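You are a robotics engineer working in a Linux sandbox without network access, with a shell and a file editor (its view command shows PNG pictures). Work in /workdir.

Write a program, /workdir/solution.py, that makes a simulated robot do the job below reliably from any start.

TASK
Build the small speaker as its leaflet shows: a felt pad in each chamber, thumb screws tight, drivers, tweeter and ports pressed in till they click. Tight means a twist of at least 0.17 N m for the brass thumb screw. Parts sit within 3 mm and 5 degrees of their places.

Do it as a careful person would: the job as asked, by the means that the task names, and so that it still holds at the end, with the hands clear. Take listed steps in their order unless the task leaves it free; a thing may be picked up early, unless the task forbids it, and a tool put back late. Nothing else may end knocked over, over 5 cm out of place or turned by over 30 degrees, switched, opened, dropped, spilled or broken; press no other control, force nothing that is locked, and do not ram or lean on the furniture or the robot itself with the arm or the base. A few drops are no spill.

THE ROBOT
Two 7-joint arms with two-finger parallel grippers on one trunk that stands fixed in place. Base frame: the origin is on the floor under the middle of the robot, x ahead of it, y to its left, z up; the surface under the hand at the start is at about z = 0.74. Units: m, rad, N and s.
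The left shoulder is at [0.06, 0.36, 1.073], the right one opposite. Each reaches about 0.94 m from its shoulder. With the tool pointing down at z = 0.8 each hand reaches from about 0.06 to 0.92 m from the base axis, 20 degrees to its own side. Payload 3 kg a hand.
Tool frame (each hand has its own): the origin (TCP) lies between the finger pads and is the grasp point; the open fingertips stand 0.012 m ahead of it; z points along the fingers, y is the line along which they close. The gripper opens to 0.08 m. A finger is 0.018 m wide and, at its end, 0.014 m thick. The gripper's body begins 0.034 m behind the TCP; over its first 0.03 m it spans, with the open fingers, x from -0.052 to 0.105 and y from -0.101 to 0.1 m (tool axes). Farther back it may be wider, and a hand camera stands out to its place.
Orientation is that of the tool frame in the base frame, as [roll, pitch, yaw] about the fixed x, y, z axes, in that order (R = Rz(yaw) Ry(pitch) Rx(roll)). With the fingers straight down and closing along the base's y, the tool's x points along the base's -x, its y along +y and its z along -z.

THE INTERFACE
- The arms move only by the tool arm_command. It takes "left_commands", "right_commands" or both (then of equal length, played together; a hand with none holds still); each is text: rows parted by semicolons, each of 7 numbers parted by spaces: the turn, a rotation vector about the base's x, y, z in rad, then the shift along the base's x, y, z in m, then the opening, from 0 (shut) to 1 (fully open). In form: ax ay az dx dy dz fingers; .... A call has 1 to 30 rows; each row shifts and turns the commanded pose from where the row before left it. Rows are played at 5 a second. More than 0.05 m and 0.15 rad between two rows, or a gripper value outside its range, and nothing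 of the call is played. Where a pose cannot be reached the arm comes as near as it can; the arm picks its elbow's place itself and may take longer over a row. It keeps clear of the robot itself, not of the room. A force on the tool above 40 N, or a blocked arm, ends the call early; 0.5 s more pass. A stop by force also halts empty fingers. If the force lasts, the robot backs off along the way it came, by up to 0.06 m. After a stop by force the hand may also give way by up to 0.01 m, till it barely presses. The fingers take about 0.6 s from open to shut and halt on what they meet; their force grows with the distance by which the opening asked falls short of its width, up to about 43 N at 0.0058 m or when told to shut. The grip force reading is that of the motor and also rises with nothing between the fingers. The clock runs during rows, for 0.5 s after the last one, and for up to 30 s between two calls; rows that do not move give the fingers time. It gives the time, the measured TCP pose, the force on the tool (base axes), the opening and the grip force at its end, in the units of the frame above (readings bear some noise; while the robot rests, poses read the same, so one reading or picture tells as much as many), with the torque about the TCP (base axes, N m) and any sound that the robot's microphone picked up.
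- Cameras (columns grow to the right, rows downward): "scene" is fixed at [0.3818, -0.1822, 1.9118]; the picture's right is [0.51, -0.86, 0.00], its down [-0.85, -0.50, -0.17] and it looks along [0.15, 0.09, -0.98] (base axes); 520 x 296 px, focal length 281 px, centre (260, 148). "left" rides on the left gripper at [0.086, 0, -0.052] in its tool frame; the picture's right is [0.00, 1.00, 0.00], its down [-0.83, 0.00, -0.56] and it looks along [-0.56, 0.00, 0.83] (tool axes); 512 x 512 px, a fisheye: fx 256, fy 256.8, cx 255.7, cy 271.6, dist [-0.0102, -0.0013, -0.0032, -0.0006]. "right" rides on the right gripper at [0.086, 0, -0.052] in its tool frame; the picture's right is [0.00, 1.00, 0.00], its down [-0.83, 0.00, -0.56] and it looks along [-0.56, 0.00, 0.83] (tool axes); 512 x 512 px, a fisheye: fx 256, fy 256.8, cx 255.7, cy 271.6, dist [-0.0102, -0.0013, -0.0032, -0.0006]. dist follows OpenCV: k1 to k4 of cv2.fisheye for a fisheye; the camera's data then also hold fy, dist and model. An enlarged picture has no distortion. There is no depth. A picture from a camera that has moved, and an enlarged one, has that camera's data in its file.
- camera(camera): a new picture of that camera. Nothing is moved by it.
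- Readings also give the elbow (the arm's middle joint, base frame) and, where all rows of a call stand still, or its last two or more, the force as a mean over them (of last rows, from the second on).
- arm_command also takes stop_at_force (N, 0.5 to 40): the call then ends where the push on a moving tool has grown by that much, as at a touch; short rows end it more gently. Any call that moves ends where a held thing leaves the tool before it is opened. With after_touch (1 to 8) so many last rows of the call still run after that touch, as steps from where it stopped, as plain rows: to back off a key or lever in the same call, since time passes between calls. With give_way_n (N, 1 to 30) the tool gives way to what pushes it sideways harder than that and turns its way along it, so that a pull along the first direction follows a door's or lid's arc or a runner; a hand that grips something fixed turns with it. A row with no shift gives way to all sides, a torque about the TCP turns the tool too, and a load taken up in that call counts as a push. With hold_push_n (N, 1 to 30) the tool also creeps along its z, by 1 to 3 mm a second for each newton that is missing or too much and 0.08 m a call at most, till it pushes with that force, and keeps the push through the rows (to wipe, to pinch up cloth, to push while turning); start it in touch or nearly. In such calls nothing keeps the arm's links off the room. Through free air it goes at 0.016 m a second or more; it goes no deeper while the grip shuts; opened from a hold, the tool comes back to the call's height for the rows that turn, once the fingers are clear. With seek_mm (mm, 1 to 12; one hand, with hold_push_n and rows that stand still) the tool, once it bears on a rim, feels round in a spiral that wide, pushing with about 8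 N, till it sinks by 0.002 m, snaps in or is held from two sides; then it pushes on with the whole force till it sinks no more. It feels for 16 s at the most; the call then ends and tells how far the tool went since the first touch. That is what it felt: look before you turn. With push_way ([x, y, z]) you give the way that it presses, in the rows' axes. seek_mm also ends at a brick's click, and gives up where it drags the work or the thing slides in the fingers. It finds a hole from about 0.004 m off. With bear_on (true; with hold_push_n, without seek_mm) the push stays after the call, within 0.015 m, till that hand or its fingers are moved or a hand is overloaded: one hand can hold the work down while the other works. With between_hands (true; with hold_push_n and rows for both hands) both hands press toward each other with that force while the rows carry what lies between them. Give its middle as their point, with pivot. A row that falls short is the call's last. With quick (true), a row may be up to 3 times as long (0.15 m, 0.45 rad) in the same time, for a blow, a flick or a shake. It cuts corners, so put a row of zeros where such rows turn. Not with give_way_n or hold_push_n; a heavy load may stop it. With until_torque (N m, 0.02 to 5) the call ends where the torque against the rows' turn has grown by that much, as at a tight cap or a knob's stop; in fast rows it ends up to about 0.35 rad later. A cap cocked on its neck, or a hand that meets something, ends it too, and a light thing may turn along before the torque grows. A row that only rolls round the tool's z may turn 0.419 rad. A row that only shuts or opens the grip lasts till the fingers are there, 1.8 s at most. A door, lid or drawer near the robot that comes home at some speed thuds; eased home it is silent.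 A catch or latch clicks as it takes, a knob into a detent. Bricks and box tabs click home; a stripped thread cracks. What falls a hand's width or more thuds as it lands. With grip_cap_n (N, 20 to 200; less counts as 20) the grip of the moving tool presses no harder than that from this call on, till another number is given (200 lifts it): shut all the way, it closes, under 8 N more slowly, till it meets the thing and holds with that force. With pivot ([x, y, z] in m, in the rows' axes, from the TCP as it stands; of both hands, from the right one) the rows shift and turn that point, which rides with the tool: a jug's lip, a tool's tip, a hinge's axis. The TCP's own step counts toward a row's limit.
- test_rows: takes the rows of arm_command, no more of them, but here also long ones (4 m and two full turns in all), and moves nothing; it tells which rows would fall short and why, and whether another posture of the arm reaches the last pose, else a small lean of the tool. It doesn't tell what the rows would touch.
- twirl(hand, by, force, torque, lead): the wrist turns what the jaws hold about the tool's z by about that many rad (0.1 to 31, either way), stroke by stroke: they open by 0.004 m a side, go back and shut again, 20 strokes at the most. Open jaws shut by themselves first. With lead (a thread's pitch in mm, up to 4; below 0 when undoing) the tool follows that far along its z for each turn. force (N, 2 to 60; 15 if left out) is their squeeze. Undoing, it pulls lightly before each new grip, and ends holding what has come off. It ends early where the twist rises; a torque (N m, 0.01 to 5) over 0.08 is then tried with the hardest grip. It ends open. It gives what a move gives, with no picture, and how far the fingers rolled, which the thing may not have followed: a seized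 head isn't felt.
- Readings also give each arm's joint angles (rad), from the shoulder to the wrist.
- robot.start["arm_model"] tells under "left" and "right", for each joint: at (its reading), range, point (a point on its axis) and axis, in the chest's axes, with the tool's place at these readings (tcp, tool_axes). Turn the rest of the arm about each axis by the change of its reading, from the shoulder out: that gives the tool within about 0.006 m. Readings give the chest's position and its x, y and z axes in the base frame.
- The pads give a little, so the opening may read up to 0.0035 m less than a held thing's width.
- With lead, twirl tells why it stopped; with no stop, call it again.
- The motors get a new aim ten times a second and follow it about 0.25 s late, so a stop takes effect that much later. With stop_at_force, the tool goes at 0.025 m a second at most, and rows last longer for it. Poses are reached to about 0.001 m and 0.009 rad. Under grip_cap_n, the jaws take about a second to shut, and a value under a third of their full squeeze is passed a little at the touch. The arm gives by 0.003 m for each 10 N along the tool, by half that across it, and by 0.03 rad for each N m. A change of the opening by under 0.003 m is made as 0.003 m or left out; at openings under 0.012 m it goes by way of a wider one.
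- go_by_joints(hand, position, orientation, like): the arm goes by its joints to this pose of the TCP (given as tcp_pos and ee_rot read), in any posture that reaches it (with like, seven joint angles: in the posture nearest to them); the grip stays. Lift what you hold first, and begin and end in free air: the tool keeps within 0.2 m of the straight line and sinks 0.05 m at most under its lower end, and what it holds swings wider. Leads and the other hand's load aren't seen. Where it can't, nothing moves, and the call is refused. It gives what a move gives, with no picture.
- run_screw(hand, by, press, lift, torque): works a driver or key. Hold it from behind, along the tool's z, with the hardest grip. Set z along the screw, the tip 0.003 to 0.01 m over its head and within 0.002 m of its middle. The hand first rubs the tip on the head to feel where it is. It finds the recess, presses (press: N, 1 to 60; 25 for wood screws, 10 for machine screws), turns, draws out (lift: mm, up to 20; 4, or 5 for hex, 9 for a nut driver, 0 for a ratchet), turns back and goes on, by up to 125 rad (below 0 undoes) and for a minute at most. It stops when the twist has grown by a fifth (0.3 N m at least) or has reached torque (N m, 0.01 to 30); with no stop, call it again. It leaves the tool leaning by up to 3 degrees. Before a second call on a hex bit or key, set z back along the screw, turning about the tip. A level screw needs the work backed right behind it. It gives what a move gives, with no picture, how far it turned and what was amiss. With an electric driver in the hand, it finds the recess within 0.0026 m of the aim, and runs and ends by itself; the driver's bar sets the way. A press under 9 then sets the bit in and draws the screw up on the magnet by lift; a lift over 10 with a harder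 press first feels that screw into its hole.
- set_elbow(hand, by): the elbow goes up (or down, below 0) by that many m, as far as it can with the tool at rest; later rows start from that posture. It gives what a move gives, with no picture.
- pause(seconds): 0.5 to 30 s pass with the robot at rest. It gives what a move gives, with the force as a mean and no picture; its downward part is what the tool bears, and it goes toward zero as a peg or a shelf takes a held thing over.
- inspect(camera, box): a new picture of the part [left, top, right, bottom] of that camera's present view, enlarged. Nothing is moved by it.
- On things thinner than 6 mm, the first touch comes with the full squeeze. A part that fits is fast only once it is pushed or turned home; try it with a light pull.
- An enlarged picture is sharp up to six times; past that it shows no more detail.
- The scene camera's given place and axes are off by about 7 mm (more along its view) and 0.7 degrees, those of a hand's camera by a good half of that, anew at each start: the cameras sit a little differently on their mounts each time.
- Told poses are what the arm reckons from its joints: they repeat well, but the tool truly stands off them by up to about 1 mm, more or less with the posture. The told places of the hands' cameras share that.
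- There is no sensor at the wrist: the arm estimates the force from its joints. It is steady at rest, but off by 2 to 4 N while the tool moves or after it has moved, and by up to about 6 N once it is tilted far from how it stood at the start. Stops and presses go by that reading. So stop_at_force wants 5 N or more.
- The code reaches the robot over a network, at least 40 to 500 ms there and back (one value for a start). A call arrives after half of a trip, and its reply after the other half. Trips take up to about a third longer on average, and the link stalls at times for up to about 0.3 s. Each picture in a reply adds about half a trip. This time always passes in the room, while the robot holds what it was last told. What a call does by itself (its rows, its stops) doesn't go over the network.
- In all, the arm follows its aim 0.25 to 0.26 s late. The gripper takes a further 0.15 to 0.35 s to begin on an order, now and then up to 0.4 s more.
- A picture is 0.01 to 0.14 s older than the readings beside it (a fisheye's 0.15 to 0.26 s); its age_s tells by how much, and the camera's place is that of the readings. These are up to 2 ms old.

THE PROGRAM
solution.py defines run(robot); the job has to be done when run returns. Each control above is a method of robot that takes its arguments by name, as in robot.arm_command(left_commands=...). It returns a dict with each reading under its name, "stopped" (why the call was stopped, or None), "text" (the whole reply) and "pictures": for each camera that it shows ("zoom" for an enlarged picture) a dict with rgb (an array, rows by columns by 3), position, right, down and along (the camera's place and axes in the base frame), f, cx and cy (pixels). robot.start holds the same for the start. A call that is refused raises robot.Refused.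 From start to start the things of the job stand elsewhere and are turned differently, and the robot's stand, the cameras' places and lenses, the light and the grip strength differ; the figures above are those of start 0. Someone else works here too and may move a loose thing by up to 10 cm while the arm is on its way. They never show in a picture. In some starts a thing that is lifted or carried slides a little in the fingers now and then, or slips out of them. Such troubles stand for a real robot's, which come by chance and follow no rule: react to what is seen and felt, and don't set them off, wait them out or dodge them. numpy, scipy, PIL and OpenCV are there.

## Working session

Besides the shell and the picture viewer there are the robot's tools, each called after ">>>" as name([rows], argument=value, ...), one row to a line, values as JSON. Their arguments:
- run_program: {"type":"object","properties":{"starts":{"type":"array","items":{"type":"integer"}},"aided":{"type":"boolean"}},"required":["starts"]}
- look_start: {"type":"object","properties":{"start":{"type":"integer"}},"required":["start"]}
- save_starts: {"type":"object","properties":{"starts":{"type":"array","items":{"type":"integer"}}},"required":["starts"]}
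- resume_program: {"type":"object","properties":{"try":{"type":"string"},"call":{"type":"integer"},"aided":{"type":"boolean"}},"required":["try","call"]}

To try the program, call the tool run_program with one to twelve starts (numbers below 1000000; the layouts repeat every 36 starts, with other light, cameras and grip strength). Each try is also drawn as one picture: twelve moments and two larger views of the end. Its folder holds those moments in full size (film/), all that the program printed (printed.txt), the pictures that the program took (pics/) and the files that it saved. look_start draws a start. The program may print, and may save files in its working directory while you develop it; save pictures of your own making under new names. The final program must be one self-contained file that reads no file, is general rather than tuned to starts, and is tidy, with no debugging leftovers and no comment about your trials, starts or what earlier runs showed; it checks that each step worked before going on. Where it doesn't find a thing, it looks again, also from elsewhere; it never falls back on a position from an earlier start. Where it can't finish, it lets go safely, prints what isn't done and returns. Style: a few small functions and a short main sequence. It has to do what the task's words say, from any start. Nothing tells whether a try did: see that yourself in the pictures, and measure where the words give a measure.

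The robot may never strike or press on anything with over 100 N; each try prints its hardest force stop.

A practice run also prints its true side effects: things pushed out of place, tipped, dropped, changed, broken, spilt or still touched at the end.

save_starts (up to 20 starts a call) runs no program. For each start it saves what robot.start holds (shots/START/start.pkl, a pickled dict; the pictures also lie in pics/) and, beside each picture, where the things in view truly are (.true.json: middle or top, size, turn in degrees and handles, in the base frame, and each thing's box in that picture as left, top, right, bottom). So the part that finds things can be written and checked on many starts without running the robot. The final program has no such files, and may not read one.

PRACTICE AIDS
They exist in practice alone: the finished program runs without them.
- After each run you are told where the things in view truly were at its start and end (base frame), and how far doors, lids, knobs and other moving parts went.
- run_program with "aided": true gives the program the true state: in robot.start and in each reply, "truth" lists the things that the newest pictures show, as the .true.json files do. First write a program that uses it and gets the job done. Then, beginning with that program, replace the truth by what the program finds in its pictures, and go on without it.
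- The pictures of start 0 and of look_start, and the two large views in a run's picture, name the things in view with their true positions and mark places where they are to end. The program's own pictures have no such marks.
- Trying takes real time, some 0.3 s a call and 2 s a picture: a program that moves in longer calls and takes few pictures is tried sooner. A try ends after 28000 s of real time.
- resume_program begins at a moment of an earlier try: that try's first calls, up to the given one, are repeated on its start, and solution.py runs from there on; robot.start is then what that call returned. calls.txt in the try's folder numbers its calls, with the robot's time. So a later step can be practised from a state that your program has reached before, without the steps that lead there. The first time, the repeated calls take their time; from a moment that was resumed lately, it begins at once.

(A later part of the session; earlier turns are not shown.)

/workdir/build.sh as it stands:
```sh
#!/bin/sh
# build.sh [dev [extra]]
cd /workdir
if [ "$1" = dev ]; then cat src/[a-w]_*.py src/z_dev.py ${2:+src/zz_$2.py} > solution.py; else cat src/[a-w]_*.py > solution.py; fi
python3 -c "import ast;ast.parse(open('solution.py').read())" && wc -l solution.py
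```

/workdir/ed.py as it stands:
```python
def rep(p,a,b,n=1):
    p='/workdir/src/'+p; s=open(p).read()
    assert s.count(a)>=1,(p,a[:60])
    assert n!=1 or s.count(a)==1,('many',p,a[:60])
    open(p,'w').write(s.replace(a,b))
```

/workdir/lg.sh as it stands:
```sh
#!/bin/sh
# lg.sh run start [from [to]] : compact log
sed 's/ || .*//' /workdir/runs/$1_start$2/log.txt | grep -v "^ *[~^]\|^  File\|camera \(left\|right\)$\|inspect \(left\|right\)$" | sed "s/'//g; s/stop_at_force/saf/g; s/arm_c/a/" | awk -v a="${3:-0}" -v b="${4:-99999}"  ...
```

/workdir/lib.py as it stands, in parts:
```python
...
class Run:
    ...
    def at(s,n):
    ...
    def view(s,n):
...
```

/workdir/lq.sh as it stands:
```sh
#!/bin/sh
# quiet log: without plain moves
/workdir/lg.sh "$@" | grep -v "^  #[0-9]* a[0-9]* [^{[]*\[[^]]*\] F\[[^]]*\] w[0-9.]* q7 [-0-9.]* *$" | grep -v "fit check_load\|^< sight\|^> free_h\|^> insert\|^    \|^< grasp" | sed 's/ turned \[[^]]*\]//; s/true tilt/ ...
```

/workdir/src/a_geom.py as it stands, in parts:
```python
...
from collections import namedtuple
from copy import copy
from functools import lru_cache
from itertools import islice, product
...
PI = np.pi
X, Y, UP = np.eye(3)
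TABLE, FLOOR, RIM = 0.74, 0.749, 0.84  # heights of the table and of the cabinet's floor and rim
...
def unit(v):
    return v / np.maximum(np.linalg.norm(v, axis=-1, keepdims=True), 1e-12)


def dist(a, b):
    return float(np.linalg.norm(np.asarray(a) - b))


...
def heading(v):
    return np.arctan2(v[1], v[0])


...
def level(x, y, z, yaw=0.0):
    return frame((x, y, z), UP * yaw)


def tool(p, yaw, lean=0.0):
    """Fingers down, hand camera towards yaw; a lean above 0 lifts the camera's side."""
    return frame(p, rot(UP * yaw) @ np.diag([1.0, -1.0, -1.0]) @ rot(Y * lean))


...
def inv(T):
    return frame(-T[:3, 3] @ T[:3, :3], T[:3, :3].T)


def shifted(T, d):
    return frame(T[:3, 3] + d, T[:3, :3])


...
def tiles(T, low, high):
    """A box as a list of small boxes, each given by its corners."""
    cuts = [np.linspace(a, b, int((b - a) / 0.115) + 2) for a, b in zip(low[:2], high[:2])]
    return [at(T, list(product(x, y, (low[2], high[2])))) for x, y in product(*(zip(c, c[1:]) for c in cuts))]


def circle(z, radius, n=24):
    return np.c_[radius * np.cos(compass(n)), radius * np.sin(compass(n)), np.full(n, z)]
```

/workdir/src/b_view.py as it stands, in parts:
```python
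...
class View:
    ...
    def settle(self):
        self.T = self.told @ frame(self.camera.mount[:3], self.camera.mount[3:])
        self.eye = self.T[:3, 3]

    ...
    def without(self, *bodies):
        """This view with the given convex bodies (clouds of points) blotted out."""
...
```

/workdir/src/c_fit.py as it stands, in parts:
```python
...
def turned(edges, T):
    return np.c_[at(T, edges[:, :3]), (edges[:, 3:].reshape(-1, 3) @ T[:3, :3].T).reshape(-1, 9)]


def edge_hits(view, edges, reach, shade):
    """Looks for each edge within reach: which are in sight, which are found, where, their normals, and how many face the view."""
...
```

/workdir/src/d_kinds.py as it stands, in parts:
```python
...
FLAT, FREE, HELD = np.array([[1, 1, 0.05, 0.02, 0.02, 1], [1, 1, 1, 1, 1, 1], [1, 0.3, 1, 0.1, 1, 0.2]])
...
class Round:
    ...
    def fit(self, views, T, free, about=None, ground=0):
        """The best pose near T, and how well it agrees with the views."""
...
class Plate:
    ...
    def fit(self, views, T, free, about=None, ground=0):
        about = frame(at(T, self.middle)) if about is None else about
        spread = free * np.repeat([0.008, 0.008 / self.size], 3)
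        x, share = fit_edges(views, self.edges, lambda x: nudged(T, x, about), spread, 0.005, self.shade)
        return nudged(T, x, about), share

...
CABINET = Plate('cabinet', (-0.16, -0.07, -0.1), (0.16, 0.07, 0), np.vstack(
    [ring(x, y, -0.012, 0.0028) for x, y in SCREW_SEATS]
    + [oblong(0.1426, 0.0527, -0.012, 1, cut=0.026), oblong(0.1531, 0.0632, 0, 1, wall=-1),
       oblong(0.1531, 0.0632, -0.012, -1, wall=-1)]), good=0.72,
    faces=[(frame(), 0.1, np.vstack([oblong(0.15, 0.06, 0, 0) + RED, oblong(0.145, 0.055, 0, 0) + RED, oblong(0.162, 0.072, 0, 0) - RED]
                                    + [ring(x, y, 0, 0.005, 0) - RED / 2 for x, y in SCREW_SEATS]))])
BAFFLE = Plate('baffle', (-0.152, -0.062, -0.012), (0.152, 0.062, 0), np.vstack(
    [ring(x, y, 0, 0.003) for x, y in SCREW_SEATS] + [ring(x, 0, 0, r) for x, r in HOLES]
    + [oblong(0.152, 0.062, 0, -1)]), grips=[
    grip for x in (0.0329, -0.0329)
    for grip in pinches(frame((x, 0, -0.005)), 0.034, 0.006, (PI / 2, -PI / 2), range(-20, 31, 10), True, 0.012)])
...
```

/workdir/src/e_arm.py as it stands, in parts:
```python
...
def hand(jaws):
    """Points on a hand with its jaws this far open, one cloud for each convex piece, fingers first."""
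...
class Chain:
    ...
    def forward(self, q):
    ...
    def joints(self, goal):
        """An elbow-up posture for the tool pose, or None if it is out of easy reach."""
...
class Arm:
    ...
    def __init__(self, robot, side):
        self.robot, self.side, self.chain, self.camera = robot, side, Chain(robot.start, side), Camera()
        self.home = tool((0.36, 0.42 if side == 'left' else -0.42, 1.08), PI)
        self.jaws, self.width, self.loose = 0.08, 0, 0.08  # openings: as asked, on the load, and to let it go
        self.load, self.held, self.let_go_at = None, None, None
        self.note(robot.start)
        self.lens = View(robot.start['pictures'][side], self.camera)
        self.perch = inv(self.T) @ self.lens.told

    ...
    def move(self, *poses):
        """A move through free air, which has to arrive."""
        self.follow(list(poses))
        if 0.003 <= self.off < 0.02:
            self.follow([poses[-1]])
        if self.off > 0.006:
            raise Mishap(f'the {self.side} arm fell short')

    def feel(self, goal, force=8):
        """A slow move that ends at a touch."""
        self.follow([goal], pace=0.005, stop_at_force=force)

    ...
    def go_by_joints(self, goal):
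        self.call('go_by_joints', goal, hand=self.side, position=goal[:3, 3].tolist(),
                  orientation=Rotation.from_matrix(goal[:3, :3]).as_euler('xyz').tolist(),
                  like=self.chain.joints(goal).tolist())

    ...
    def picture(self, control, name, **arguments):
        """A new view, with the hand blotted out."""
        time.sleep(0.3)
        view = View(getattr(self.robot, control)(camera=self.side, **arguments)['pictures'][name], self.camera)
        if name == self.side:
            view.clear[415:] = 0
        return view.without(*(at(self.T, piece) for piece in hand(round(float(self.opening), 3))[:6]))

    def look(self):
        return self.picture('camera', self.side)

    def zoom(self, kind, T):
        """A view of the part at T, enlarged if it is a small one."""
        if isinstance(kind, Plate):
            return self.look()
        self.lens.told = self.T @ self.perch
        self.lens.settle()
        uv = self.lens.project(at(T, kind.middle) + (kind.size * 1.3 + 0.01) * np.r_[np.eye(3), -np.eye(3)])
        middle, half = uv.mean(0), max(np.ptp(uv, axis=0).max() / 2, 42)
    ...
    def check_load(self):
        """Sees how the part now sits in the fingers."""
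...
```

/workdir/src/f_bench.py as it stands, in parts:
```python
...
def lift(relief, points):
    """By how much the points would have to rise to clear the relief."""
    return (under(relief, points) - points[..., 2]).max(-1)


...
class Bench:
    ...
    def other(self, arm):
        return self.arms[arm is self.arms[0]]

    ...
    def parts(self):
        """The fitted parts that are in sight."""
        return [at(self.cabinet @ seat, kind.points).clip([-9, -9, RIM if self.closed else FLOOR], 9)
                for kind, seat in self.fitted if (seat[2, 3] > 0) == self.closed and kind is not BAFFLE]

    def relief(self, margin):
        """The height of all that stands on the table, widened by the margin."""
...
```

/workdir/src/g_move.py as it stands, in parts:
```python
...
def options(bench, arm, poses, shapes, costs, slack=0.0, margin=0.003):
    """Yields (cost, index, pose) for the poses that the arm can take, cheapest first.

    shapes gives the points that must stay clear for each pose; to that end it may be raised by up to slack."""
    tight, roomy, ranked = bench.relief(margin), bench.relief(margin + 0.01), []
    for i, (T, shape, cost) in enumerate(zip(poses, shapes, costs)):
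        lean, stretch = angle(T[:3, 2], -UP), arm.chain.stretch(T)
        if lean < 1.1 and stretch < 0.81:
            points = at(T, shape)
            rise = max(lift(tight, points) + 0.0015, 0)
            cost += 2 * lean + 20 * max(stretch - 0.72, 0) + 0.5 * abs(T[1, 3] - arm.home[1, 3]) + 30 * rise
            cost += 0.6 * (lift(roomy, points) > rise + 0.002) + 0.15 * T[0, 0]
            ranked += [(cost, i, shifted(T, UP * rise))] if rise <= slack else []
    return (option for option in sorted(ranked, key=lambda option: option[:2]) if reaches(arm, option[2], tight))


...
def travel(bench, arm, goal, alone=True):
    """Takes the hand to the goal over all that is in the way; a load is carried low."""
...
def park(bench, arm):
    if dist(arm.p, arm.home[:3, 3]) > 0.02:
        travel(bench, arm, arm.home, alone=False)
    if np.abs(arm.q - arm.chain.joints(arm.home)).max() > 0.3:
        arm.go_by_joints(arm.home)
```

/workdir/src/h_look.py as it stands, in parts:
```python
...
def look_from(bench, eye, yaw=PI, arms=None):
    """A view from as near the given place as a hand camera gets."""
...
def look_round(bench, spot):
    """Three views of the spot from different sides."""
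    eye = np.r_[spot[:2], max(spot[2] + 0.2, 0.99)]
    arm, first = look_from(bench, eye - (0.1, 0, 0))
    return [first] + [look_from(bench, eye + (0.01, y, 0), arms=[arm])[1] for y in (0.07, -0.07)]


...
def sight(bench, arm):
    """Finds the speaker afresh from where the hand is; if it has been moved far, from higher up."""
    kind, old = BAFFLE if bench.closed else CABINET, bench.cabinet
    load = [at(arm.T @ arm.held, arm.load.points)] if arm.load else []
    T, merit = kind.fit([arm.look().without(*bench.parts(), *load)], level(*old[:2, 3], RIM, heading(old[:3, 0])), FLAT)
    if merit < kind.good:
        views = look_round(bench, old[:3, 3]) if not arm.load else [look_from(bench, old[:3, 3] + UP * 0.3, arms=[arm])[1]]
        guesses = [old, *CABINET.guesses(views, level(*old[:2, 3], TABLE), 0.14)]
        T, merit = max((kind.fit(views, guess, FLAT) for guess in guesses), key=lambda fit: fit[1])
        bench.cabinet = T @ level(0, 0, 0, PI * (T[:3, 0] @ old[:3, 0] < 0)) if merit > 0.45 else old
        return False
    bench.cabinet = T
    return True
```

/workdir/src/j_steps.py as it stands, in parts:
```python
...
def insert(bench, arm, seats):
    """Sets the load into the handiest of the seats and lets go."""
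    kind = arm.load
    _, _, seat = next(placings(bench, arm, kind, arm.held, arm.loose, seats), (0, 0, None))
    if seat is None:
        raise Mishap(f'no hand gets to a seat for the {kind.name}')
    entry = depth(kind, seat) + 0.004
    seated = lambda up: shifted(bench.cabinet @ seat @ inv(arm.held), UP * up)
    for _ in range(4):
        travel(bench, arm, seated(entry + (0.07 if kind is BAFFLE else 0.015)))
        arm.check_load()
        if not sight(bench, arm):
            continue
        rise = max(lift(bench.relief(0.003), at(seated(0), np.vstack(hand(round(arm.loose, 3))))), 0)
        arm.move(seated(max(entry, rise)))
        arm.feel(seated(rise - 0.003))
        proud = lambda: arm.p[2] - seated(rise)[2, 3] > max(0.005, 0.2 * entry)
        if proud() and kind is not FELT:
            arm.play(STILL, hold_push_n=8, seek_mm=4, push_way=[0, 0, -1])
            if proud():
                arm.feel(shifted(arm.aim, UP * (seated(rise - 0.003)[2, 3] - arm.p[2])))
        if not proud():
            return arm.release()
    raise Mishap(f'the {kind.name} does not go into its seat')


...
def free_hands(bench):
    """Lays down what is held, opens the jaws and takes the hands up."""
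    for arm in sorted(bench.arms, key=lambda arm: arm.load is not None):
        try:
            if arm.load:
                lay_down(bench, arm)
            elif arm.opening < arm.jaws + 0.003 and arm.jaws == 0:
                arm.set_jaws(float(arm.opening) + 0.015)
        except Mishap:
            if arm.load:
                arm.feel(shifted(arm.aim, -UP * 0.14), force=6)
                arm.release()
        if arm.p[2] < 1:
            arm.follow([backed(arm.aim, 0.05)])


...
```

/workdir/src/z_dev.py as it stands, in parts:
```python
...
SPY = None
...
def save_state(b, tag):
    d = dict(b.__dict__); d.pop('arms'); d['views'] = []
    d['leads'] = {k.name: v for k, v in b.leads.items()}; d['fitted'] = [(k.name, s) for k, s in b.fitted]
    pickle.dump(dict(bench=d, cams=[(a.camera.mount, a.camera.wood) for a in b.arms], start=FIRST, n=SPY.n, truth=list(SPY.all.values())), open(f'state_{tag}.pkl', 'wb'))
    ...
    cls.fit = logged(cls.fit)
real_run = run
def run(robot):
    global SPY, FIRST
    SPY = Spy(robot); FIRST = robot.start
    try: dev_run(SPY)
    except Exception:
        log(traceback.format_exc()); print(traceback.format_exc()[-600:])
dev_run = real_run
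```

```bash
cd /workdir && ./lg.sh 017 10 | grep -v "fit check_load" | grep -B7 -A3 "slipped out" | cut -c1-220; ./lq.sh 017 10 | grep "< locate"; ./lq.sh 017 12 68 | cut -c1-220 | head -20; ./lg.sh 017 5 | grep -i "force on\|40 N\|blocked" | cut -c1-250 | head -4
```

```text
  fit sight cabinet merit 0.36 moved [0.1 0.  0.6] turned [-0.  -0.  -0.1] [err [1.1 1.2 0.6] true tilt 0 yaw -169.0]
  #64 a20 t230.5 R p[0.5295,0.0113,1.087] F[0.8,0.4,-2.4] w0.0333 q7 0.698  
< sight 4s False [0.4427 0.0105 0.8397] yaw 11.1 tilt 0 [err [ 0.7  1.5 -0.3] true tilt 0 yaw -169.0]
  #66 a20 t239.8 R p[0.4742,0.0168,0.9328] F[0.6,-1.0,-3.1] w0.0333 q7 -0.939  
< check_load 1s held [-0.0007  0.0323  0.0072] z [ 0.004  0.012 -1.   ] [err [0.2 1.4 1.1] true tilt 0 yaw 11.0]
  fit sight cabinet merit 0.35 moved [ 0.7 -0.4  0.6] turned [-0.  -0.  -0.2] [err [1.4 1.  0.6] true tilt 0 yaw -169.0]
  #69 a20 t246.5 R p[0.5292,0.0115,1.0873] F[0.4,-0.7,-0.6] w0.0 q7 0.695  [heard: thud,stopped in row 20 (right hand): the held thing left the tool]
!! sight: the baffle slipped out
> free_hands 
  #70 a2 t248.1 R p[0.5291,0.0116,1.0873] F[0.4,-0.8,-0.3] w0.015 q7 0.693  
> fetch ===== baffle (1 to go) after call 70
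--
< grasp 0s held [-0.0007 -0.031   0.0025] z [-0.004  0.003 -1.   ]
  #120 a2 t412.4 L p[0.5301,0.0115,0.8854] F[-2.1,0.3,-2.8] w0.0336 q7 0.742  
> insert 
  #121 a16 t416.5 L p[0.4729,0.0174,0.9301] F[-1.5,2.7,-1.7] w0.0336 q7 -0.588  
< check_load 1s held [ 0.0004 -0.0304  0.0026] z [-0.006  0.004 -1.   ] [err [2.  2.  0.3] true tilt 0 yaw -169.0]
  fit sight cabinet merit 0.24 moved [ 0.1 -0.2  0.5] turned [ 0.  -0.   0.1] [err [1.7 1.8 0.5] true tilt 0 yaw -169.0]
  #124 a18 t422.6 L p[0.5287,0.0107,1.0893] F[-1.9,2.8,1.4] w0.0 q7 0.668  [heard: thud,stopped in row 16 (left hand): the held thing left the tool]
!! sight: the baffle slipped out
> free_hands 
  #125 a2 t424.2 L p[0.5288,0.0107,1.089] F[-1.9,2.8,1.4] w0.015 q7 0.667  
> fetch ===== baffle (1 to go) after call 125
< locate 13s [ 0.7421 -0.0822  0.7746] yaw -85.8 tilt 0 [err [1.1 0.9 0.6] tt 0 yaw -86.0]
< locate 15s [0.5315 0.1044 0.8519] yaw 90.0 tilt 5 [err [ 0.6  1.9 -0.1] tt 5 yaw -90.0]
< locate 12s [ 0.5298 -0.0206  0.8524] yaw 90.0 tilt 0 [err [0.8 1.4 0.4] tt 0 yaw -90.0]
< locate 11s [ 0.5264 -0.0266  0.8522] yaw 97.3 tilt 0 [err [0.4 1.4 0.2] tt 0 yaw -83.0]
< locate 10s [ 0.5068 -0.0225  0.8523] yaw 90.0 tilt 0 [err [0.8 1.6 0.3] tt 0 yaw -90.0]
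< locate 9s [ 0.5309 -0.0223  0.8524] yaw 89.8 tilt 0 [err [0.9 0.7 0.4] tt 0 yaw -90.0]
< locate 12s [ 0.5308 -0.0212  0.8523] yaw 89.8 tilt 0 [err [0.8 0.8 0.3] tt 0 yaw -90.0]
< locate 12s [ 0.5313 -0.0205  0.8524] yaw 89.9 tilt 0 [err [0.3 1.6 0.4] tt 0 yaw -90.0]
< locate 11s [ 0.5294 -0.0205  0.8525] yaw 89.6 tilt 0 [err [0.4 0.6 0.5] tt 0 yaw -90.0]
< locate 10s [ 0.5312 -0.0215  0.8524] yaw 89.8 tilt 0 [err [1.2 1.5 0.4] tt 0 yaw -90.0]
< locate 12s [ 0.5298 -0.0194  0.8524] yaw 89.7 tilt 0 [err [0.8 0.6 0.4] tt 0 yaw -90.0]
< locate 7s [ 0.5299 -0.0201  0.8524] yaw 89.8 tilt 0 [err [0.9 0.9 0.4] tt 0 yaw -90.0]
< locate 6s [ 0.5305 -0.0218  0.8525] yaw 90.0 tilt 0 [err [0.5 1.2 0.5] tt 0 yaw -90.0]
< check_load 1s held [-0.0005  0.0312  0.0038] z [ 0.172  0.005 -0.985] [err [ 1.5 -0.7  0.7] tt 0 yaw 90.0]
  fit sight cabinet merit 0.25 moved [-0.1  0.9  0.1] [err [ 1.4 -1.6  0.1] tt 0 yaw -90.0]
!! insert: the baffle does not go into its seat
> lay_down 
!! lay_down: no hand gets to a free place
  #74 a30 t286.7 L p[0.6767,0.0365,0.949] F[-1.2,0.3,-1.1] w0.0339 q7 0.401 {saf: 6} 
> fetch ===== baffle (1 to go) after call 76
< search 13s baffle 0.38 [0.636 0.002 0.752] t0 | 0.20 [0.61  0.092 0.753] t0 | 0.19 [0.563 0.047 0.85 ] t0 | 0.12 [0.634 0.01  0.834] t0 | 0.12 [ 0.568 -0.058  0.852] t0
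> survey 
  #92 go_by t346.8 L p[0.3598,0.4198,1.0801] F[-0.1,0.7,1.0] w0.0438 q7 -0.183  
< search 29s baffle 0.22 [0.62  0.552 0.752] t0 | 0.21 [0.574 0.033 0.85 ] t0 | 0.18 [0.586 0.38  0.779] t0 | 0.18 [ 0.281 -0.04   0.752] t0 | 0.17 [ 0.705 -0.031  0.777] t0 | 0.15 [0.785 0.054 0.775] t0
> survey 
< search 25s baffle 0.22 [0.62 0.55 0.75] t0 | 0.21 [0.585 0.376 0.779] t0 | 0.20 [0.573 0.055 0.851] t0 | 0.17 [ 0.702 -0.007  0.773] t0 | 0.16 [0.611 0.284 0.778] t0 | 0.15 [ 0.282 -0.012  0.752] t0
> survey 
  #129 go_by t504.8 L p[0.36,0.4195,1.08] F[-0.2,1.0,0.9] w0.0438 q7 -0.182  
< search 30s baffle 0.26 [0.608 0.499 0.751] t0 | 0.23 [0.576 0.039 0.847] t0 | 0.20 [0.583 0.375 0.777] t0 | 0.18 [0.708 0.014 0.778] t0 | 0.15 [ 0.282 -0.158  0.753] t0 | 0.15 [0.611 0.284 0.778] t0
  #139 go_by t561.9 R p[0.3597,-0.4199,1.0796] F[-0.9,-0.9,2.0] w0.08 q7 -0.187  
< search 5s baffle 0.24 [0.614 0.491 0.752] t0 | 0.19 [0.555 0.311 0.779] t0 | 0.15 [0.703 0.552 0.75 ] t0
!! locate: no loose baffle was found
  #171 a30 t585.9 R p[0.3775,0.2297,1.0021] F[-0.4,1.2,1.9] w0.0537 q7 1.169  [stopped in row 5 (right hand): the force on the tool passed its limit at 40 N (the readings are from after the stop)]
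  #194 a30 t663.9 R p[0.3779,0.2509,0.9926] F[3.7,0.0,-0.7] w0.0537 q7 1.25  [stopped in row 5 (right hand): the force on the tool passed its limit at 40 N (the readings are from after the stop)]
  #195 a3 t665.2 R p[0.3792,0.2482,1.0052] F[0.8,-0.8,-1.3] w0.0537 q7 1.248  [stopped in row 3 (left hand): the force on the tool passed its limit at 40 N (the readings are from after the stop)]
  #217 a30 t746.3 R p[0.363,-0.304,1.0609] F[-0.3,-1.7,0.8] w0.0537 q7 0.312  [the right forearm leant on something,up to 49 N,hardest press of base,trunk or arm so far: 49 N,stopped in row 25 (right hand): the arm was blocked (forearm on something o
```

View /workdir/runs/017_start12/film.png

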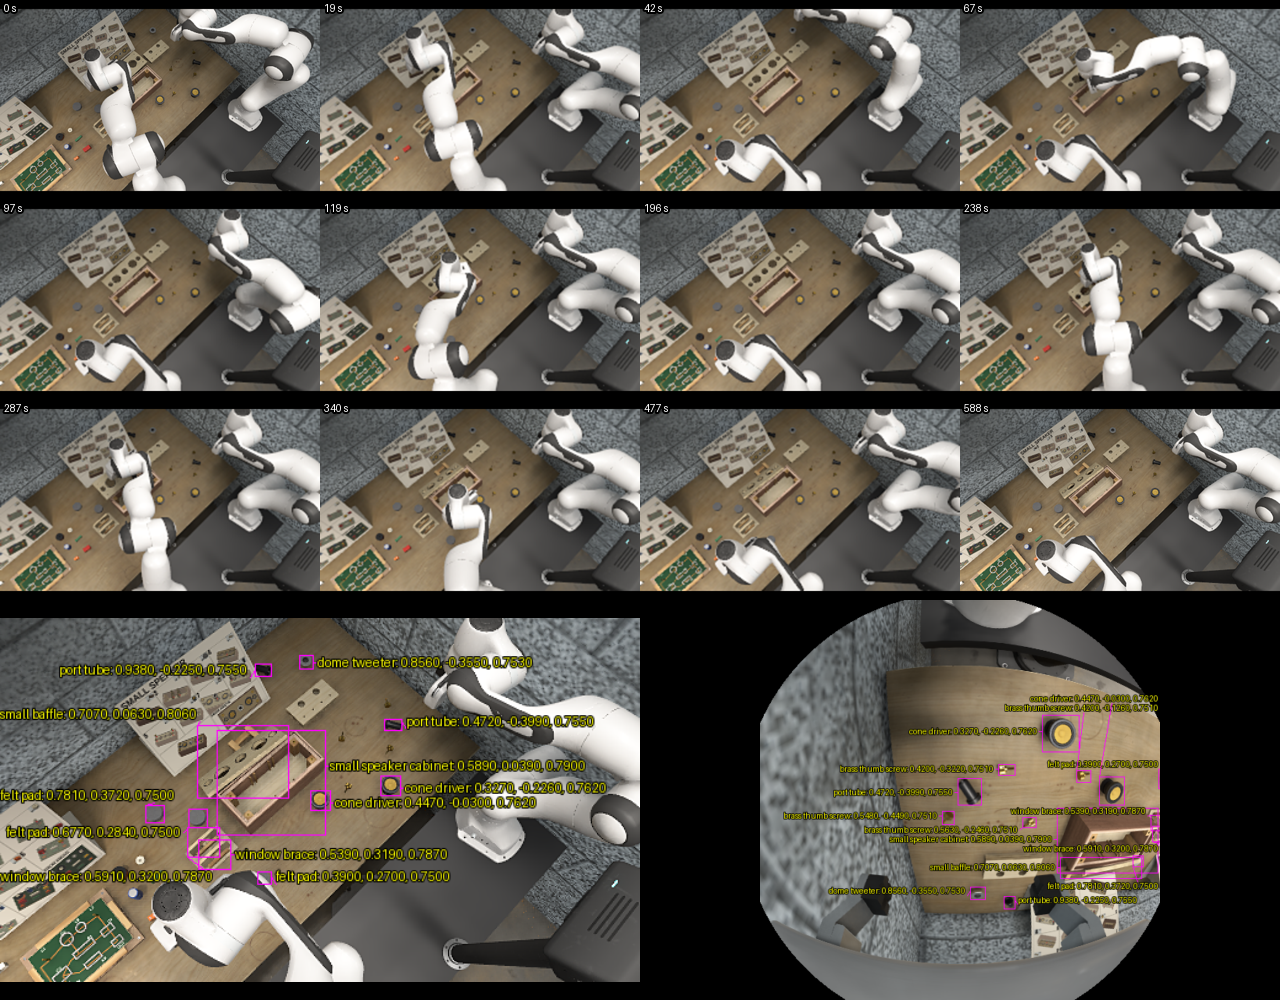

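```bash
cd /workdir && cat > t29.py <<'E'
from lib import *
r=Run(17,5); b=r.at(35)
for arm in b.arms:
  for x,z in ((0.36,1.08),(0.32,1.3),(0.3,1.35),(0.26,1.35),(0.36,1.35)):
    T=tool((x,np.sign(arm.home[1,3])*0.4,z),PI); q=arm.chain.joints(T)
    print(arm.side,x,z,q if q is None else (q.round(2),arm.chain.forward(q)[1][[3,4]].round(2).tolist()))
print(arm.chain.low,arm.chain.high)
E
python3 t29.py
```

```text
left 0.36 1.08 (array([-0.13, -0.81, -0.  ,  2.76, -0.  ,  1.2 , -0.13]), [[-0.11, 0.34, 1.35], [0.27, 0.39, 1.29]])
left 0.32 1.3 (array([-0.14, -0.85, -0.01,  2.2 , -0.01,  1.79, -0.14]), [[-0.12, 0.34, 1.34], [0.23, 0.39, 1.51]])
left 0.3 1.35 (array([-0.14, -0.83, -0.01,  2.05, -0.01,  1.92, -0.15]), [[-0.12, 0.34, 1.35], [0.21, 0.39, 1.56]])
left 0.26 1.35 (array([-0.17, -0.93, -0.01,  2.09, -0.01,  1.98, -0.18]), [[-0.14, 0.33, 1.33], [0.17, 0.38, 1.56]])
left 0.36 1.35 (array([-0.12, -0.67, -0.01,  1.96, -0.  ,  1.85, -0.13]), [[-0.07, 0.35, 1.37], [0.27, 0.39, 1.56]])
right 0.36 1.08 (array([-0.13, -0.81, -0.  ,  2.76, -0.  ,  1.2 , -0.13]), [[-0.11, -0.34, 1.35], [0.27, -0.39, 1.29]])
right 0.32 1.3 (array([-0.14, -0.85, -0.01,  2.2 , -0.01,  1.79, -0.14]), [[-0.12, -0.34, 1.34], [0.23, -0.39, 1.51]])
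right 0.3 1.35 (array([-0.14, -0.83, -0.01,  2.05, -0.01,  1.92, -0.15]), [[-0.12, -0.34, 1.35], [0.21, -0.39, 1.56]])
right 0.26 1.35 (array([-0.17, -0.93, -0.01,  2.09, -0.01,  1.98, -0.18]), [[-0.14, -0.33, 1.33], [0.17, -0.38, 1.56]])
right 0.36 1.35 (array([-0.12, -0.67, -0.01,  1.96, -0.  ,  1.85, -0.13]), [[-0.07, -0.34, 1.37], [0.27, -0.39, 1.56]])
[-2.7423 -1.6079 -2.7423  0.65   -2.7423 -0.456  -3.5277] [2.7423 1.6079 2.7423 2.9169 2.7423 3.0041 1.9569]
```

```bash
cd /workdir && python3 - <<'E'
from ed import rep
rep('e_arm.py',"self.home = tool((0.36, 0.42 if side == 'left' else -0.42, 1.08), PI)","self.home = tool((0.32, 0.4 if side == 'left' else -0.4, 1.3), PI)")
rep('g_move.py',"        if lean < 1.1 and stretch < 0.81:","        if lean < 1.1 and stretch < 0.81 and dist(at(T, -UP * 0.1), bench.other(arm).home[:3, 3]) > 0.42:")
rep('g_move.py','''    if dist(arm.p, arm.home[:3, 3]) > 0.02:
        travel(bench, arm, arm.home, alone=False)
    if np.abs(arm.q - arm.chain.joints(arm.home)).max() > 0.3:
        arm.go_by_joints(arm.home)
''','''    """Takes the hand out of the other's way, and the arm back to its usual posture."""
    if dist(arm.p, arm.home[:3, 3]) > 0.02:
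        with suppress(Mishap):  # the joints may find a way where the straight one fails
            travel(bench, arm, arm.home, alone=False)
    if np.abs(arm.q - arm.chain.joints(arm.home)).max() > 0.4 or dist(arm.p, arm.home[:3, 3]) > 0.02:
        arm.go_by_joints(arm.home)
''')
rep('a_geom.py',"from copy import copy\n","from contextlib import suppress\nfrom copy import copy\n")
rep('h_look.py','''    """Finds the speaker afresh from where the hand is; if it has been moved far, from higher up."""
    kind, old = BAFFLE if bench.closed else CABINET, bench.cabinet
    load = [at(arm.T @ arm.held, arm.load.points)] if arm.load else []
    T, merit = kind.fit([arm.look().without(*bench.parts(), *load)], level(*old[:2, 3], RIM, heading(old[:3, 0])), FLAT)
    if merit < kind.good:
        views = look_round(bench, old[:3, 3]) if not arm.load else [look_from(bench, old[:3, 3] + UP * 0.3, arms=[arm])[1]]
        guesses = [old, *CABINET.guesses(views, level(*old[:2, 3], TABLE), 0.14)]
        T, merit = max((kind.fit(views, guess, FLAT) for guess in guesses), key=lambda fit: fit[1])
        bench.cabinet = T @ level(0, 0, 0, PI * (T[:3, 0] @ old[:3, 0] < 0)) if merit > 0.45 else old
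        return False
    bench.cabinet = T
    return True
''','''    """Finds the speaker afresh from where the hand is. If it cannot, it looks from higher up and returns False."""
    kind, old = BAFFLE if bench.closed else CABINET, level(*bench.cabinet[:2, 3], RIM, heading(bench.cabinet[:3, 0]))
    T, merit = kind.fit([arm.look().without(*bench.parts())], old, FLAT)
    if merit > 0.55:
        bench.cabinet = T
        return True
    views = [look_from(bench, old[:3, 3] + UP * 0.24, heading(arm.T[:3, 0]), [arm])[1]]
    guesses = [old, *CABINET.guesses(views, level(*old[:2, 3], TABLE), 0.14)]
    T, merit = max((kind.fit(views, guess, FLAT) for guess in guesses), key=lambda fit: fit[1])
    if merit > 0.55:
        bench.cabinet = T @ level(0, 0, 0, PI * (T[:3, 0] @ old[:3, 0] < 0))
    return False
''')
rep('e_arm.py','''    def look(self):
        return self.picture('camera', self.side)

    def zoom(self, kind, T):
        """A view of the part at T, enlarged if it is a small one."""
        if isinstance(kind, Plate):
            return self.look()
''','''    def look(self):
        """A new view, with the load blotted out too."""
        load = tiles(self.T @ self.held, self.load.points.min(0), self.load.points.max(0)) if self.load else []
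        return self.picture('camera', self.side).without(*load)

    def zoom(self, kind, T):
        """A view of the part at T, enlarged if it is a small one."""
        if isinstance(kind, Plate):
            return self.picture('camera', self.side)
''')
rep('i_carry.py','''        travel(bench, arm, seated(entry + (0.07 if kind is BAFFLE else 0.015)))
        arm.check_load()
        if not sight(bench, arm):
            continue
        rise = max(lift(bench.relief(0.003), at(seated(0), np.vstack(hand(round(arm.loose, 3))))), 0)
        arm.move(seated(max(entry, rise)))
''','''        aside = (UP * 0.07 - unit(seated(0)[:3, 0] * [1, 1, 0]) * 0.07) * (kind is BAFFLE)  # so as to see past it
        travel(bench, arm, shifted(seated(entry + 0.015), aside))
        arm.check_load()
        if not sight(bench, arm):
            continue
        if kind is BAFFLE:
            arm.move(seated(entry + 0.015))
            arm.check_load()
        rise = max(lift(bench.relief(0.003), at(seated(0), np.vstack(hand(round(arm.loose, 3))))), 0)
        arm.move(seated(max(entry, rise)))
''')
rep('j_steps.py',"arm.feel(shifted(arm.aim, -UP * 0.14), force=6)","arm.feel(shifted(arm.aim, UP * (TABLE - arm.p[2])), force=6)")
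rep('z_dev.py',"real_run = run\n",'''class Abort(Exception): pass
LIMIT = [4]
def count(fn):
    def g(*a):
        LIMIT[0] -= 1
        if LIMIT[0] < 0: save_state(a[0], SPY.n); raise Abort()
        return fn(*a)
    return g
free_hands = count(free_hands)
real_run = run
''')
rep('z_dev.py',"    except Exception:\n","    except Abort: print('ABORT')\n    except Exception:\n")
E
cat > t30.py <<'E'
from lib import *
r=Run(17,3); b=r.at(35); arm=b.arms[0]
held=inv(BAFFLE.grips[2].G); print(held)
v=r.view(min(k for k in r.files if k>=36))
for up,side in ((0.101,0.07),(0.101,0.09),(0.08,0.09),(0.12,0.08)):
    T=b.cabinet@inv(held); T=shifted(T,UP*up-unit(T[:3,0]*[1,1,0])*side)
    v.told=T@arm.perch; v.settle(); v.clear[3:415,3:-3]=1
    w=v.without(*tiles(T@held,BAFFLE.low,BAFFLE.high))
    seen,_,_,_,fac=edge_hits(w,turned(CABINET.edges,b.cabinet),0.005,'light')
    print(up,side,seen.sum(),fac,len(seen))
E
python3 t30.py
```

```text
[[ 0.      0.9848 -0.1736 -0.0009]
 [ 1.     -0.      0.     -0.0329]
 [-0.     -0.1736 -0.9848  0.0011]
 [ 0.      0.      0.      1.    ]]
0.101 0.07 597 610 610
0.101 0.09 531 610 610
0.08 0.09 445 610 610
0.12 0.08 610 610 610Traceback (most recent call last):
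  File "<stdin>", line 58, in <module>
  File "/workdir/ed.py", line 3, in rep
    assert s.count(a)>=1,(p,a[:60])
           ^^^^^^^^^^^^^
AssertionError: ('/workdir/src/i_carry.py', '        travel(bench, arm, seated(entry + (0.07 if kind is B')
```

```bash
cd /workdir && python3 - <<'E'
from ed import rep
rep('j_steps.py','''        travel(bench, arm, seated(entry + (0.07 if kind is BAFFLE else 0.015)))
        arm.check_load()
        if not sight(bench, arm):
            continue
        rise = max(lift(bench.relief(0.003), at(seated(0), np.vstack(hand(round(arm.loose, 3))))), 0)
        arm.move(seated(max(entry, rise)))
''','''        aside = (UP * 0.07 - unit(seated(0)[:3, 0] * [1, 1, 0]) * 0.07) * (kind is BAFFLE)  # so as to see past it
        travel(bench, arm, shifted(seated(entry + 0.015), aside))
        arm.check_load()
        if not sight(bench, arm):
            continue
        if kind is BAFFLE:
            arm.move(seated(entry + 0.015))
            arm.check_load()
        rise = max(lift(bench.relief(0.003), at(seated(0), np.vstack(hand(round(arm.loose, 3))))), 0)
        arm.move(seated(max(entry, rise)))
''')
rep('j_steps.py',"arm.feel(shifted(arm.aim, -UP * 0.14), force=6)","arm.feel(shifted(arm.aim, UP * (TABLE - arm.p[2])), force=6)")
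rep('z_dev.py',"real_run = run\n",'''class Abort(Exception): pass
LIMIT = [4]
def count(fn):
    def g(*a):
        LIMIT[0] -= 1
        if LIMIT[0] < 0: save_state(a[0], SPY.n); raise Abort()
        return fn(*a)
    return g
free_hands = count(free_hands)
real_run = run
''')
rep('z_dev.py',"    except Exception:\n","    except Abort: print('ABORT')\n    except Exception:\n")
E
cat > t30.py <<'E'
from lib import *
r=Run(17,3); b=r.at(35); arm=b.arms[0]
v=r.view(min(k for k in r.files if k>=36))
for g in (0,2,4,6,8,10):
  held=inv(BAFFLE.grips[g].G); out=[]
  for up,side in ((0.101,0.07),(0.101,0.09),(0.08,0.09),(0.12,0.08),(0.1,0.12),(0.07,0.12)):
    T=b.cabinet@inv(held); T=shifted(T,UP*up-unit(T[:3,0]*[1,1,0])*side)
    v.told=T@arm.perch; v.settle(); v.clear[3:415,3:-3]=1;v.clear*=cv2.circle(0 * v.clear, tuple(v.centre.astype(int).tolist()), 266, 1, -1)
    w=v.without(*tiles(T@held,BAFFLE.low,BAFFLE.high))
    seen,_,_,_,fac=edge_hits(w,turned(CABINET.edges,b.cabinet),0.005,'light')
    out+=[round(seen.sum()/fac,2).item()]
  print(g,out)
E
python3 t30.py
```

```text
0 [0.51, 0.46, 0.44, 0.5, 0.39, 0.35]
2 [0.77, 0.53, 0.49, 0.73, 0.45, 0.4]
4 [0.64, 0.85, 0.54, 0.95, 0.52, 0.46]
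6 [0.57, 0.63, 0.57, 0.63, 0.9, 0.65]
8 [0.52, 0.57, 0.57, 0.55, 1.0, 0.93]
10 [0.48, 0.7, 0.64, 0.51, 0.82, 0.85]
```

```bash
cd /workdir && sed -i 's/\[1, 1, 0\]) \* 0.07) \* (kind is BAFFLE)/[1, 1, 0]) * 0.08) * (kind is BAFFLE)/' src/j_steps.py && ./build.sh dev late
```

```text
1493 solution.py
```

>>> run_program(starts=[3,5,10,12], aided=true)

```text
start 3: the program ran to its end; ended at 242 s after 79 calls; force stops 1, the hardest at 40 N; side effects: cs screw3 is still touched; picture: runs/018_start3/film.png
truly, at the start (base frame, m): small speaker cabinet middle [0.507, 0.142, 0.79], turned 2.0 degrees; window brace middle [0.496, 0.369, 0.787], turned -118.0 degrees; window brace middle [0.542, 0.345, 0.787], turned -118.0 degrees; felt pad middle [0.7, 0.407, 0.75], turned -94.0 degrees; felt pad middle [0.735, 0.249, 0.75], turned 15.0 degrees; felt pad middle [0.802, 0.343, 0.75], turned 17.0 degrees; small baffle middle [0.754, 0.03, 0.768], turned -89.0 degrees; brass thumb screw middle [0.56, -0.052, 0.751], turned 157.0 degrees; brass thumb screw middle [0.407, -0.019, 0.751], turned -68.0 degrees; brass thumb screw middle [0.619, -0.094, 0.751], turned 104.0 degrees; brass thumb screw middle [0.795, -0.16, 0.751], turned -167.0 degrees; cone driver middle [0.41, -0.144, 0.762], turned 72.0 degrees; cone driver middle [0.469, -0.401, 0.762], turned -87.0 degrees; dome tweeter middle [0.568, -0.314, 0.753], turned 51.0 degrees; port tube middle [0.642, -0.017, 0.755], turned -22.0 degrees; port tube middle [0.862, -0.214, 0.755], turned 3.0 degrees
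truly, at the end (base frame, m): small speaker cabinet middle [0.507, 0.144, 0.79], turned 1.0 degrees; window brace middle [0.496, 0.369, 0.787], turned -118.0 degrees; window brace middle [0.542, 0.345, 0.787], turned -118.0 degrees; felt pad middle [0.7, 0.407, 0.75], turned -94.0 degrees; felt pad middle [0.735, 0.249, 0.75], turned 15.0 degrees; felt pad middle [0.802, 0.343, 0.75], turned 17.0 degrees; small baffle middle [0.508, 0.143, 0.834], turned 1.0 degrees; brass thumb screw middle [0.56, -0.052, 0.751], turned 157.0 degrees; brass thumb screw middle [0.619, -0.094, 0.751], turned 104.0 degrees; brass thumb screw middle [0.782, -0.163, 0.799], turned 116.0 degrees; cone driver middle [0.41, -0.144, 0.762], turned 72.0 degrees; cone driver middle [0.469, -0.401, 0.762], turned -87.0 degrees; dome tweeter middle [0.568, -0.314, 0.753], turned 51.0 degrees; port tube middle [0.642, -0.017, 0.755], turned -22.0 degrees; port tube middle [0.862, -0.214, 0.755], turned 3.0 degrees; fittings block middle [0.72, -0.26, 0.752], turned -90.0 degrees
Trying again, as the grip on the thumb screw failed.
{len(s)} to go) after call {SPY.n}")[1])
                                                ~~~~~~~~~~^^^^^^^^^^
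  File "solution.py", line 1445, in save_state
    pickle.dump(dict(bench=d, cams=[(a.camera.mount, a.camera.wood) for a in b.arms], start=FIRST, n=SPY.n, truth=list(SPY.all.values())), open(f'state_{tag}.pkl', 'wb'))
    ~~~~~~~~~~~^^^^^^^^^^^^^^^^^^^^^^^^^^^^^^^^^^^^^^^^^^^^^^^^^^^^^^^^^^^^^^^^^^^^^^^^^^^^^^^^^^^^^^^^^^^^^^^^^^^^^^^^^^^^^^^^^^^^^^^^^^^^^^^^^^^^^^^^^^^^^^^^^^^^^^^^^^^
_pickle.PicklingError: Can't pickle <class '<run_path>.Round'>: import of module '<run_path>' failed

start 5: the program ran to its end; ended at 238 s after 72 calls; force stops 0; side effects: none; picture: runs/018_start5/film.png
truly, at the start (base frame, m): small speaker cabinet middle [0.429, 0.011, 0.79], turned 4.0 degrees; window brace middle [0.577, 0.366, 0.787], turned -96.0 degrees; window brace middle [0.629, 0.36, 0.787], turned -96.0 degrees; felt pad middle [0.812, 0.397, 0.75], turned 178.0 degrees; felt pad middle [0.49, 0.17, 0.75], turned -88.0 degrees; felt pad middle [0.756, 0.289, 0.75], turned 147.0 degrees; small baffle middle [0.728, 0.076, 0.768], turned -84.0 degrees; brass thumb screw middle [0.843, -0.222, 0.751], turned 18.0 degrees; brass thumb screw middle [0.384, -0.373, 0.751], turned 111.0 degrees; brass thumb screw middle [0.645, -0.333, 0.751], turned -83.0 degrees; brass thumb screw middle [0.79, -0.138, 0.751], turned -63.0 degrees; cone driver middle [0.486, -0.253, 0.762], turned 139.0 degrees; cone driver middle [0.614, -0.141, 0.762], turned 74.0 degrees; dome tweeter middle [0.564, -0.435, 0.753], turned -87.0 degrees; port tube middle [0.743, -0.438, 0.755], turned -76.0 degrees; port tube middle [0.712, -0.139, 0.755], turned -16.0 degrees
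truly, at the end (base frame, m): small speaker cabinet middle [0.429, 0.011, 0.79], turned 4.0 degrees; window brace middle [0.577, 0.366, 0.787], turned -96.0 degrees; window brace middle [0.629, 0.36, 0.787], turned -96.0 degrees; felt pad middle [0.812, 0.397, 0.75], turned 178.0 degrees; felt pad middle [0.49, 0.17, 0.75], turned -88.0 degrees; felt pad middle [0.756, 0.289, 0.75], turned 147.0 degrees; small baffle middle [0.429, 0.011, 0.834], turned -176.0 degrees; brass thumb screw middle [0.843, -0.222, 0.751], turned 18.0 degrees; brass thumb screw middle [0.384, -0.373, 0.751], turned 111.0 degrees; brass thumb screw middle [0.645, -0.333, 0.751], turned -83.0 degrees; brass thumb screw middle [0.741, -0.057, 0.748], turned 111.0 degrees; cone driver middle [0.486, -0.253, 0.762], turned 139.0 degrees; cone driver middle [0.614, -0.141, 0.762], turned 74.0 degrees; dome tweeter middle [0.564, -0.435, 0.753], turned -87.0 degrees; port tube middle [0.743, -0.438, 0.755], turned -76.0 degrees; port tube middle [0.711, -0.141, 0.755], turned -63.0 degrees
Trying again, as the thumb screw is no longer there.
{len(s)} to go) after call {SPY.n}")[1])
                                                ~~~~~~~~~~^^^^^^^^^^
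  File "solution.py", line 1445, in save_state
    pickle.dump(dict(bench=d, cams=[(a.camera.mount, a.camera.wood) for a in b.arms], start=FIRST, n=SPY.n, truth=list(SPY.all.values())), open(f'state_{tag}.pkl', 'wb'))
    ~~~~~~~~~~~^^^^^^^^^^^^^^^^^^^^^^^^^^^^^^^^^^^^^^^^^^^^^^^^^^^^^^^^^^^^^^^^^^^^^^^^^^^^^^^^^^^^^^^^^^^^^^^^^^^^^^^^^^^^^^^^^^^^^^^^^^^^^^^^^^^^^^^^^^^^^^^^^^^^^^^^^^^
_pickle.PicklingError: Can't pickle <class '<run_path>.Round'>: import of module '<run_path>' failed

start 10: the program ran to its end; ended at 392 s after 137 calls; force stops 0; side effects: none; picture: runs/018_start10/film.png
truly, at the start (base frame, m): small speaker cabinet middle [0.442, 0.009, 0.79], turned -169.0 degrees; window brace middle [0.466, 0.223, 0.787], turned -93.0 degrees; window brace middle [0.518, 0.22, 0.787], turned -93.0 degrees; felt pad middle [0.766, 0.122, 0.75], turned 13.0 degrees; felt pad middle [0.908, 0.222, 0.75], turned -53.0 degrees; felt pad middle [0.771, 0.21, 0.75], turned -150.0 degrees; small baffle middle [0.741, -0.083, 0.768], turned -86.0 degrees; brass thumb screw middle [0.857, -0.413, 0.751], turned -126.0 degrees; brass thumb screw middle [0.532, -0.448, 0.751], turned 77.0 degrees; brass thumb screw middle [0.591, -0.151, 0.751], turned 17.0 degrees; brass thumb screw middle [0.578, -0.461, 0.751], turned 2.0 degrees; cone driver middle [0.616, -0.363, 0.762], turned 143.0 degrees; cone driver middle [0.425, -0.353, 0.762], turned -145.0 degrees; dome tweeter middle [0.566, -0.227, 0.753], turned 16.0 degrees; port tube middle [0.665, -0.518, 0.755], turned -36.0 degrees; port tube middle [0.795, -0.464, 0.755], turned -32.0 degrees
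truly, at the end (base frame, m): small speaker cabinet middle [0.442, 0.007, 0.79], turned -169.0 degrees; window brace middle [0.466, 0.223, 0.787], turned -93.0 degrees; window brace middle [0.518, 0.22, 0.787], turned -93.0 degrees; felt pad middle [0.766, 0.122, 0.75], turned 13.0 degrees; felt pad middle [0.908, 0.222, 0.75], turned -53.0 degrees; felt pad middle [0.771, 0.21, 0.75], turned -150.0 degrees; small baffle middle [0.442, 0.006, 0.834], turned 11.0 degrees; brass thumb screw middle [0.433, -0.207, 0.751], turned -45.0 degrees; brass thumb screw middle [0.591, -0.151, 0.751], turned 17.0 degrees; brass thumb screw middle [0.578, -0.461, 0.751], turned 2.0 degrees; cone driver middle [0.616, -0.363, 0.762], turned 143.0 degrees; cone driver middle [0.425, -0.353, 0.762], turned -145.0 degrees; dome tweeter middle [0.566, -0.227, 0.753], turned 16.0 degrees; port tube middle [0.665, -0.518, 0.755], turned -36.0 degrees; port tube middle [0.795, -0.464, 0.755], turned -32.0 degrees; fittings block middle [0.72, -0.36, 0.752], turned -90.0 degrees
Trying again, as the thumb screw has to be laid down elsewhere first.
Trying again, as the thumb screw has shifted in the fingers.
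Trying again, as the thumb screw has shifted in the fingers.
Trying again, as the right arm fell short.
{len(s)} to go) after call {SPY.n}")[1])
                                                ~~~~~~~~~~^^^^^^^^^^
  File "solution.py", line 1445, in save_state
    pickle.dump(dict(bench=d, cams=[(a.camera.mount, a.camera.wood) for a in b.arms], start=FIRST, n=SPY.n, truth=list(SPY.all.values())), open(f'state_{tag}.pkl', 'wb'))
    ~~~~~~~~~~~^^^^^^^^^^^^^^^^^^^^^^^^^^^^^^^^^^^^^^^^^^^^^^^^^^^^^^^^^^^^^^^^^^^^^^^^^^^^^^^^^^^^^^^^^^^^^^^^^^^^^^^^^^^^^^^^^^^^^^^^^^^^^^^^^^^^^^^^^^^^^^^^^^^^^^^^^^^
_pickle.PicklingError: Can't pickle <class '<run_path>.Round'>: import of module '<run_path>' failed

start 12: the program ran to its end; ended at 409 s after 133 calls; force stops 1, the hardest at 40 N; side effects: cs screw2 is still touched; picture: runs/018_start12/film.png
truly, at the start (base frame, m): small speaker cabinet middle [0.589, 0.039, 0.79], turned -90.0 degrees; window brace middle [0.539, 0.319, 0.787], turned -89.0 degrees; window brace middle [0.591, 0.32, 0.787], turned -89.0 degrees; felt pad middle [0.39, 0.27, 0.75], turned -46.0 degrees; felt pad middle [0.781, 0.372, 0.75], turned -97.0 degrees; felt pad middle [0.677, 0.284, 0.75], turned 49.0 degrees; small baffle middle [0.749, -0.001, 0.768], turned -86.0 degrees; brass thumb screw middle [0.563, -0.246, 0.751], turned -53.0 degrees; brass thumb screw middle [0.548, -0.449, 0.751], turned -33.0 degrees; brass thumb screw middle [0.42, -0.126, 0.751], turned 107.0 degrees; brass thumb screw middle [0.42, -0.322, 0.751], turned 99.0 degrees; cone driver middle [0.447, -0.03, 0.762], turned 123.0 degrees; cone driver middle [0.327, -0.226, 0.762], turned 126.0 degrees; dome tweeter middle [0.856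, -0.355, 0.753], turned 155.0 degrees; port tube middle [0.938, -0.225, 0.755], turned 105.0 degrees; port tube middle [0.472, -0.399, 0.755], turned -146.0 degrees
truly, at the end (base frame, m): small speaker cabinet middle [0.589, 0.039, 0.79], turned -90.0 degrees; window brace middle [0.539, 0.319, 0.787], turned -89.0 degrees; window brace middle [0.591, 0.32, 0.787], turned -89.0 degrees; felt pad middle [0.39, 0.27, 0.75], turned -46.0 degrees; felt pad middle [0.781, 0.372, 0.75], turned -97.0 degrees; felt pad middle [0.677, 0.284, 0.75], turned 49.0 degrees; small baffle middle [0.59, 0.039, 0.834], turned 90.0 degrees; brass thumb screw middle [0.563, -0.246, 0.751], turned -53.0 degrees; brass thumb screw middle [0.548, -0.449, 0.751], turned -33.0 degrees; brass thumb screw middle [0.441, -0.211, 0.8], turned 0.0 degrees; brass thumb screw middle [0.42, -0.322, 0.751], turned 99.0 degrees; cone driver middle [0.447, -0.03, 0.762], turned 123.0 degrees; cone driver middle [0.327, -0.226, 0.762], turned 127.0 degrees; dome tweeter middle [0.856, -0.355, 0.753], turned 155.0 degrees; port tube middle [0.938, -0.225, 0.755], turned 105.0 degrees; port tube middle [0.472, -0.399, 0.755], turned -146.0 degrees
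Trying again, as the right arm fell short.
Trying again, as the thumb screw has to be laid down elsewhere first.
Trying again, as the thumb screw has shifted in the fingers.
Trying again, as the grip on the thumb screw failed.
{len(s)} to go) after call {SPY.n}")[1])
                                                ~~~~~~~~~~^^^^^^^^^^
  File "solution.py", line 1445, in save_state
    pickle.dump(dict(bench=d, cams=[(a.camera.mount, a.camera.wood) for a in b.arms], start=FIRST, n=SPY.n, truth=list(SPY.all.values())), open(f'state_{tag}.pkl', 'wb'))
    ~~~~~~~~~~~^^^^^^^^^^^^^^^^^^^^^^^^^^^^^^^^^^^^^^^^^^^^^^^^^^^^^^^^^^^^^^^^^^^^^^^^^^^^^^^^^^^^^^^^^^^^^^^^^^^^^^^^^^^^^^^^^^^^^^^^^^^^^^^^^^^^^^^^^^^^^^^^^^^^^^^^^^^
_pickle.PicklingError: Can't pickle <class '<run_path>.Round'>: import of module '<run_path>' failed
```

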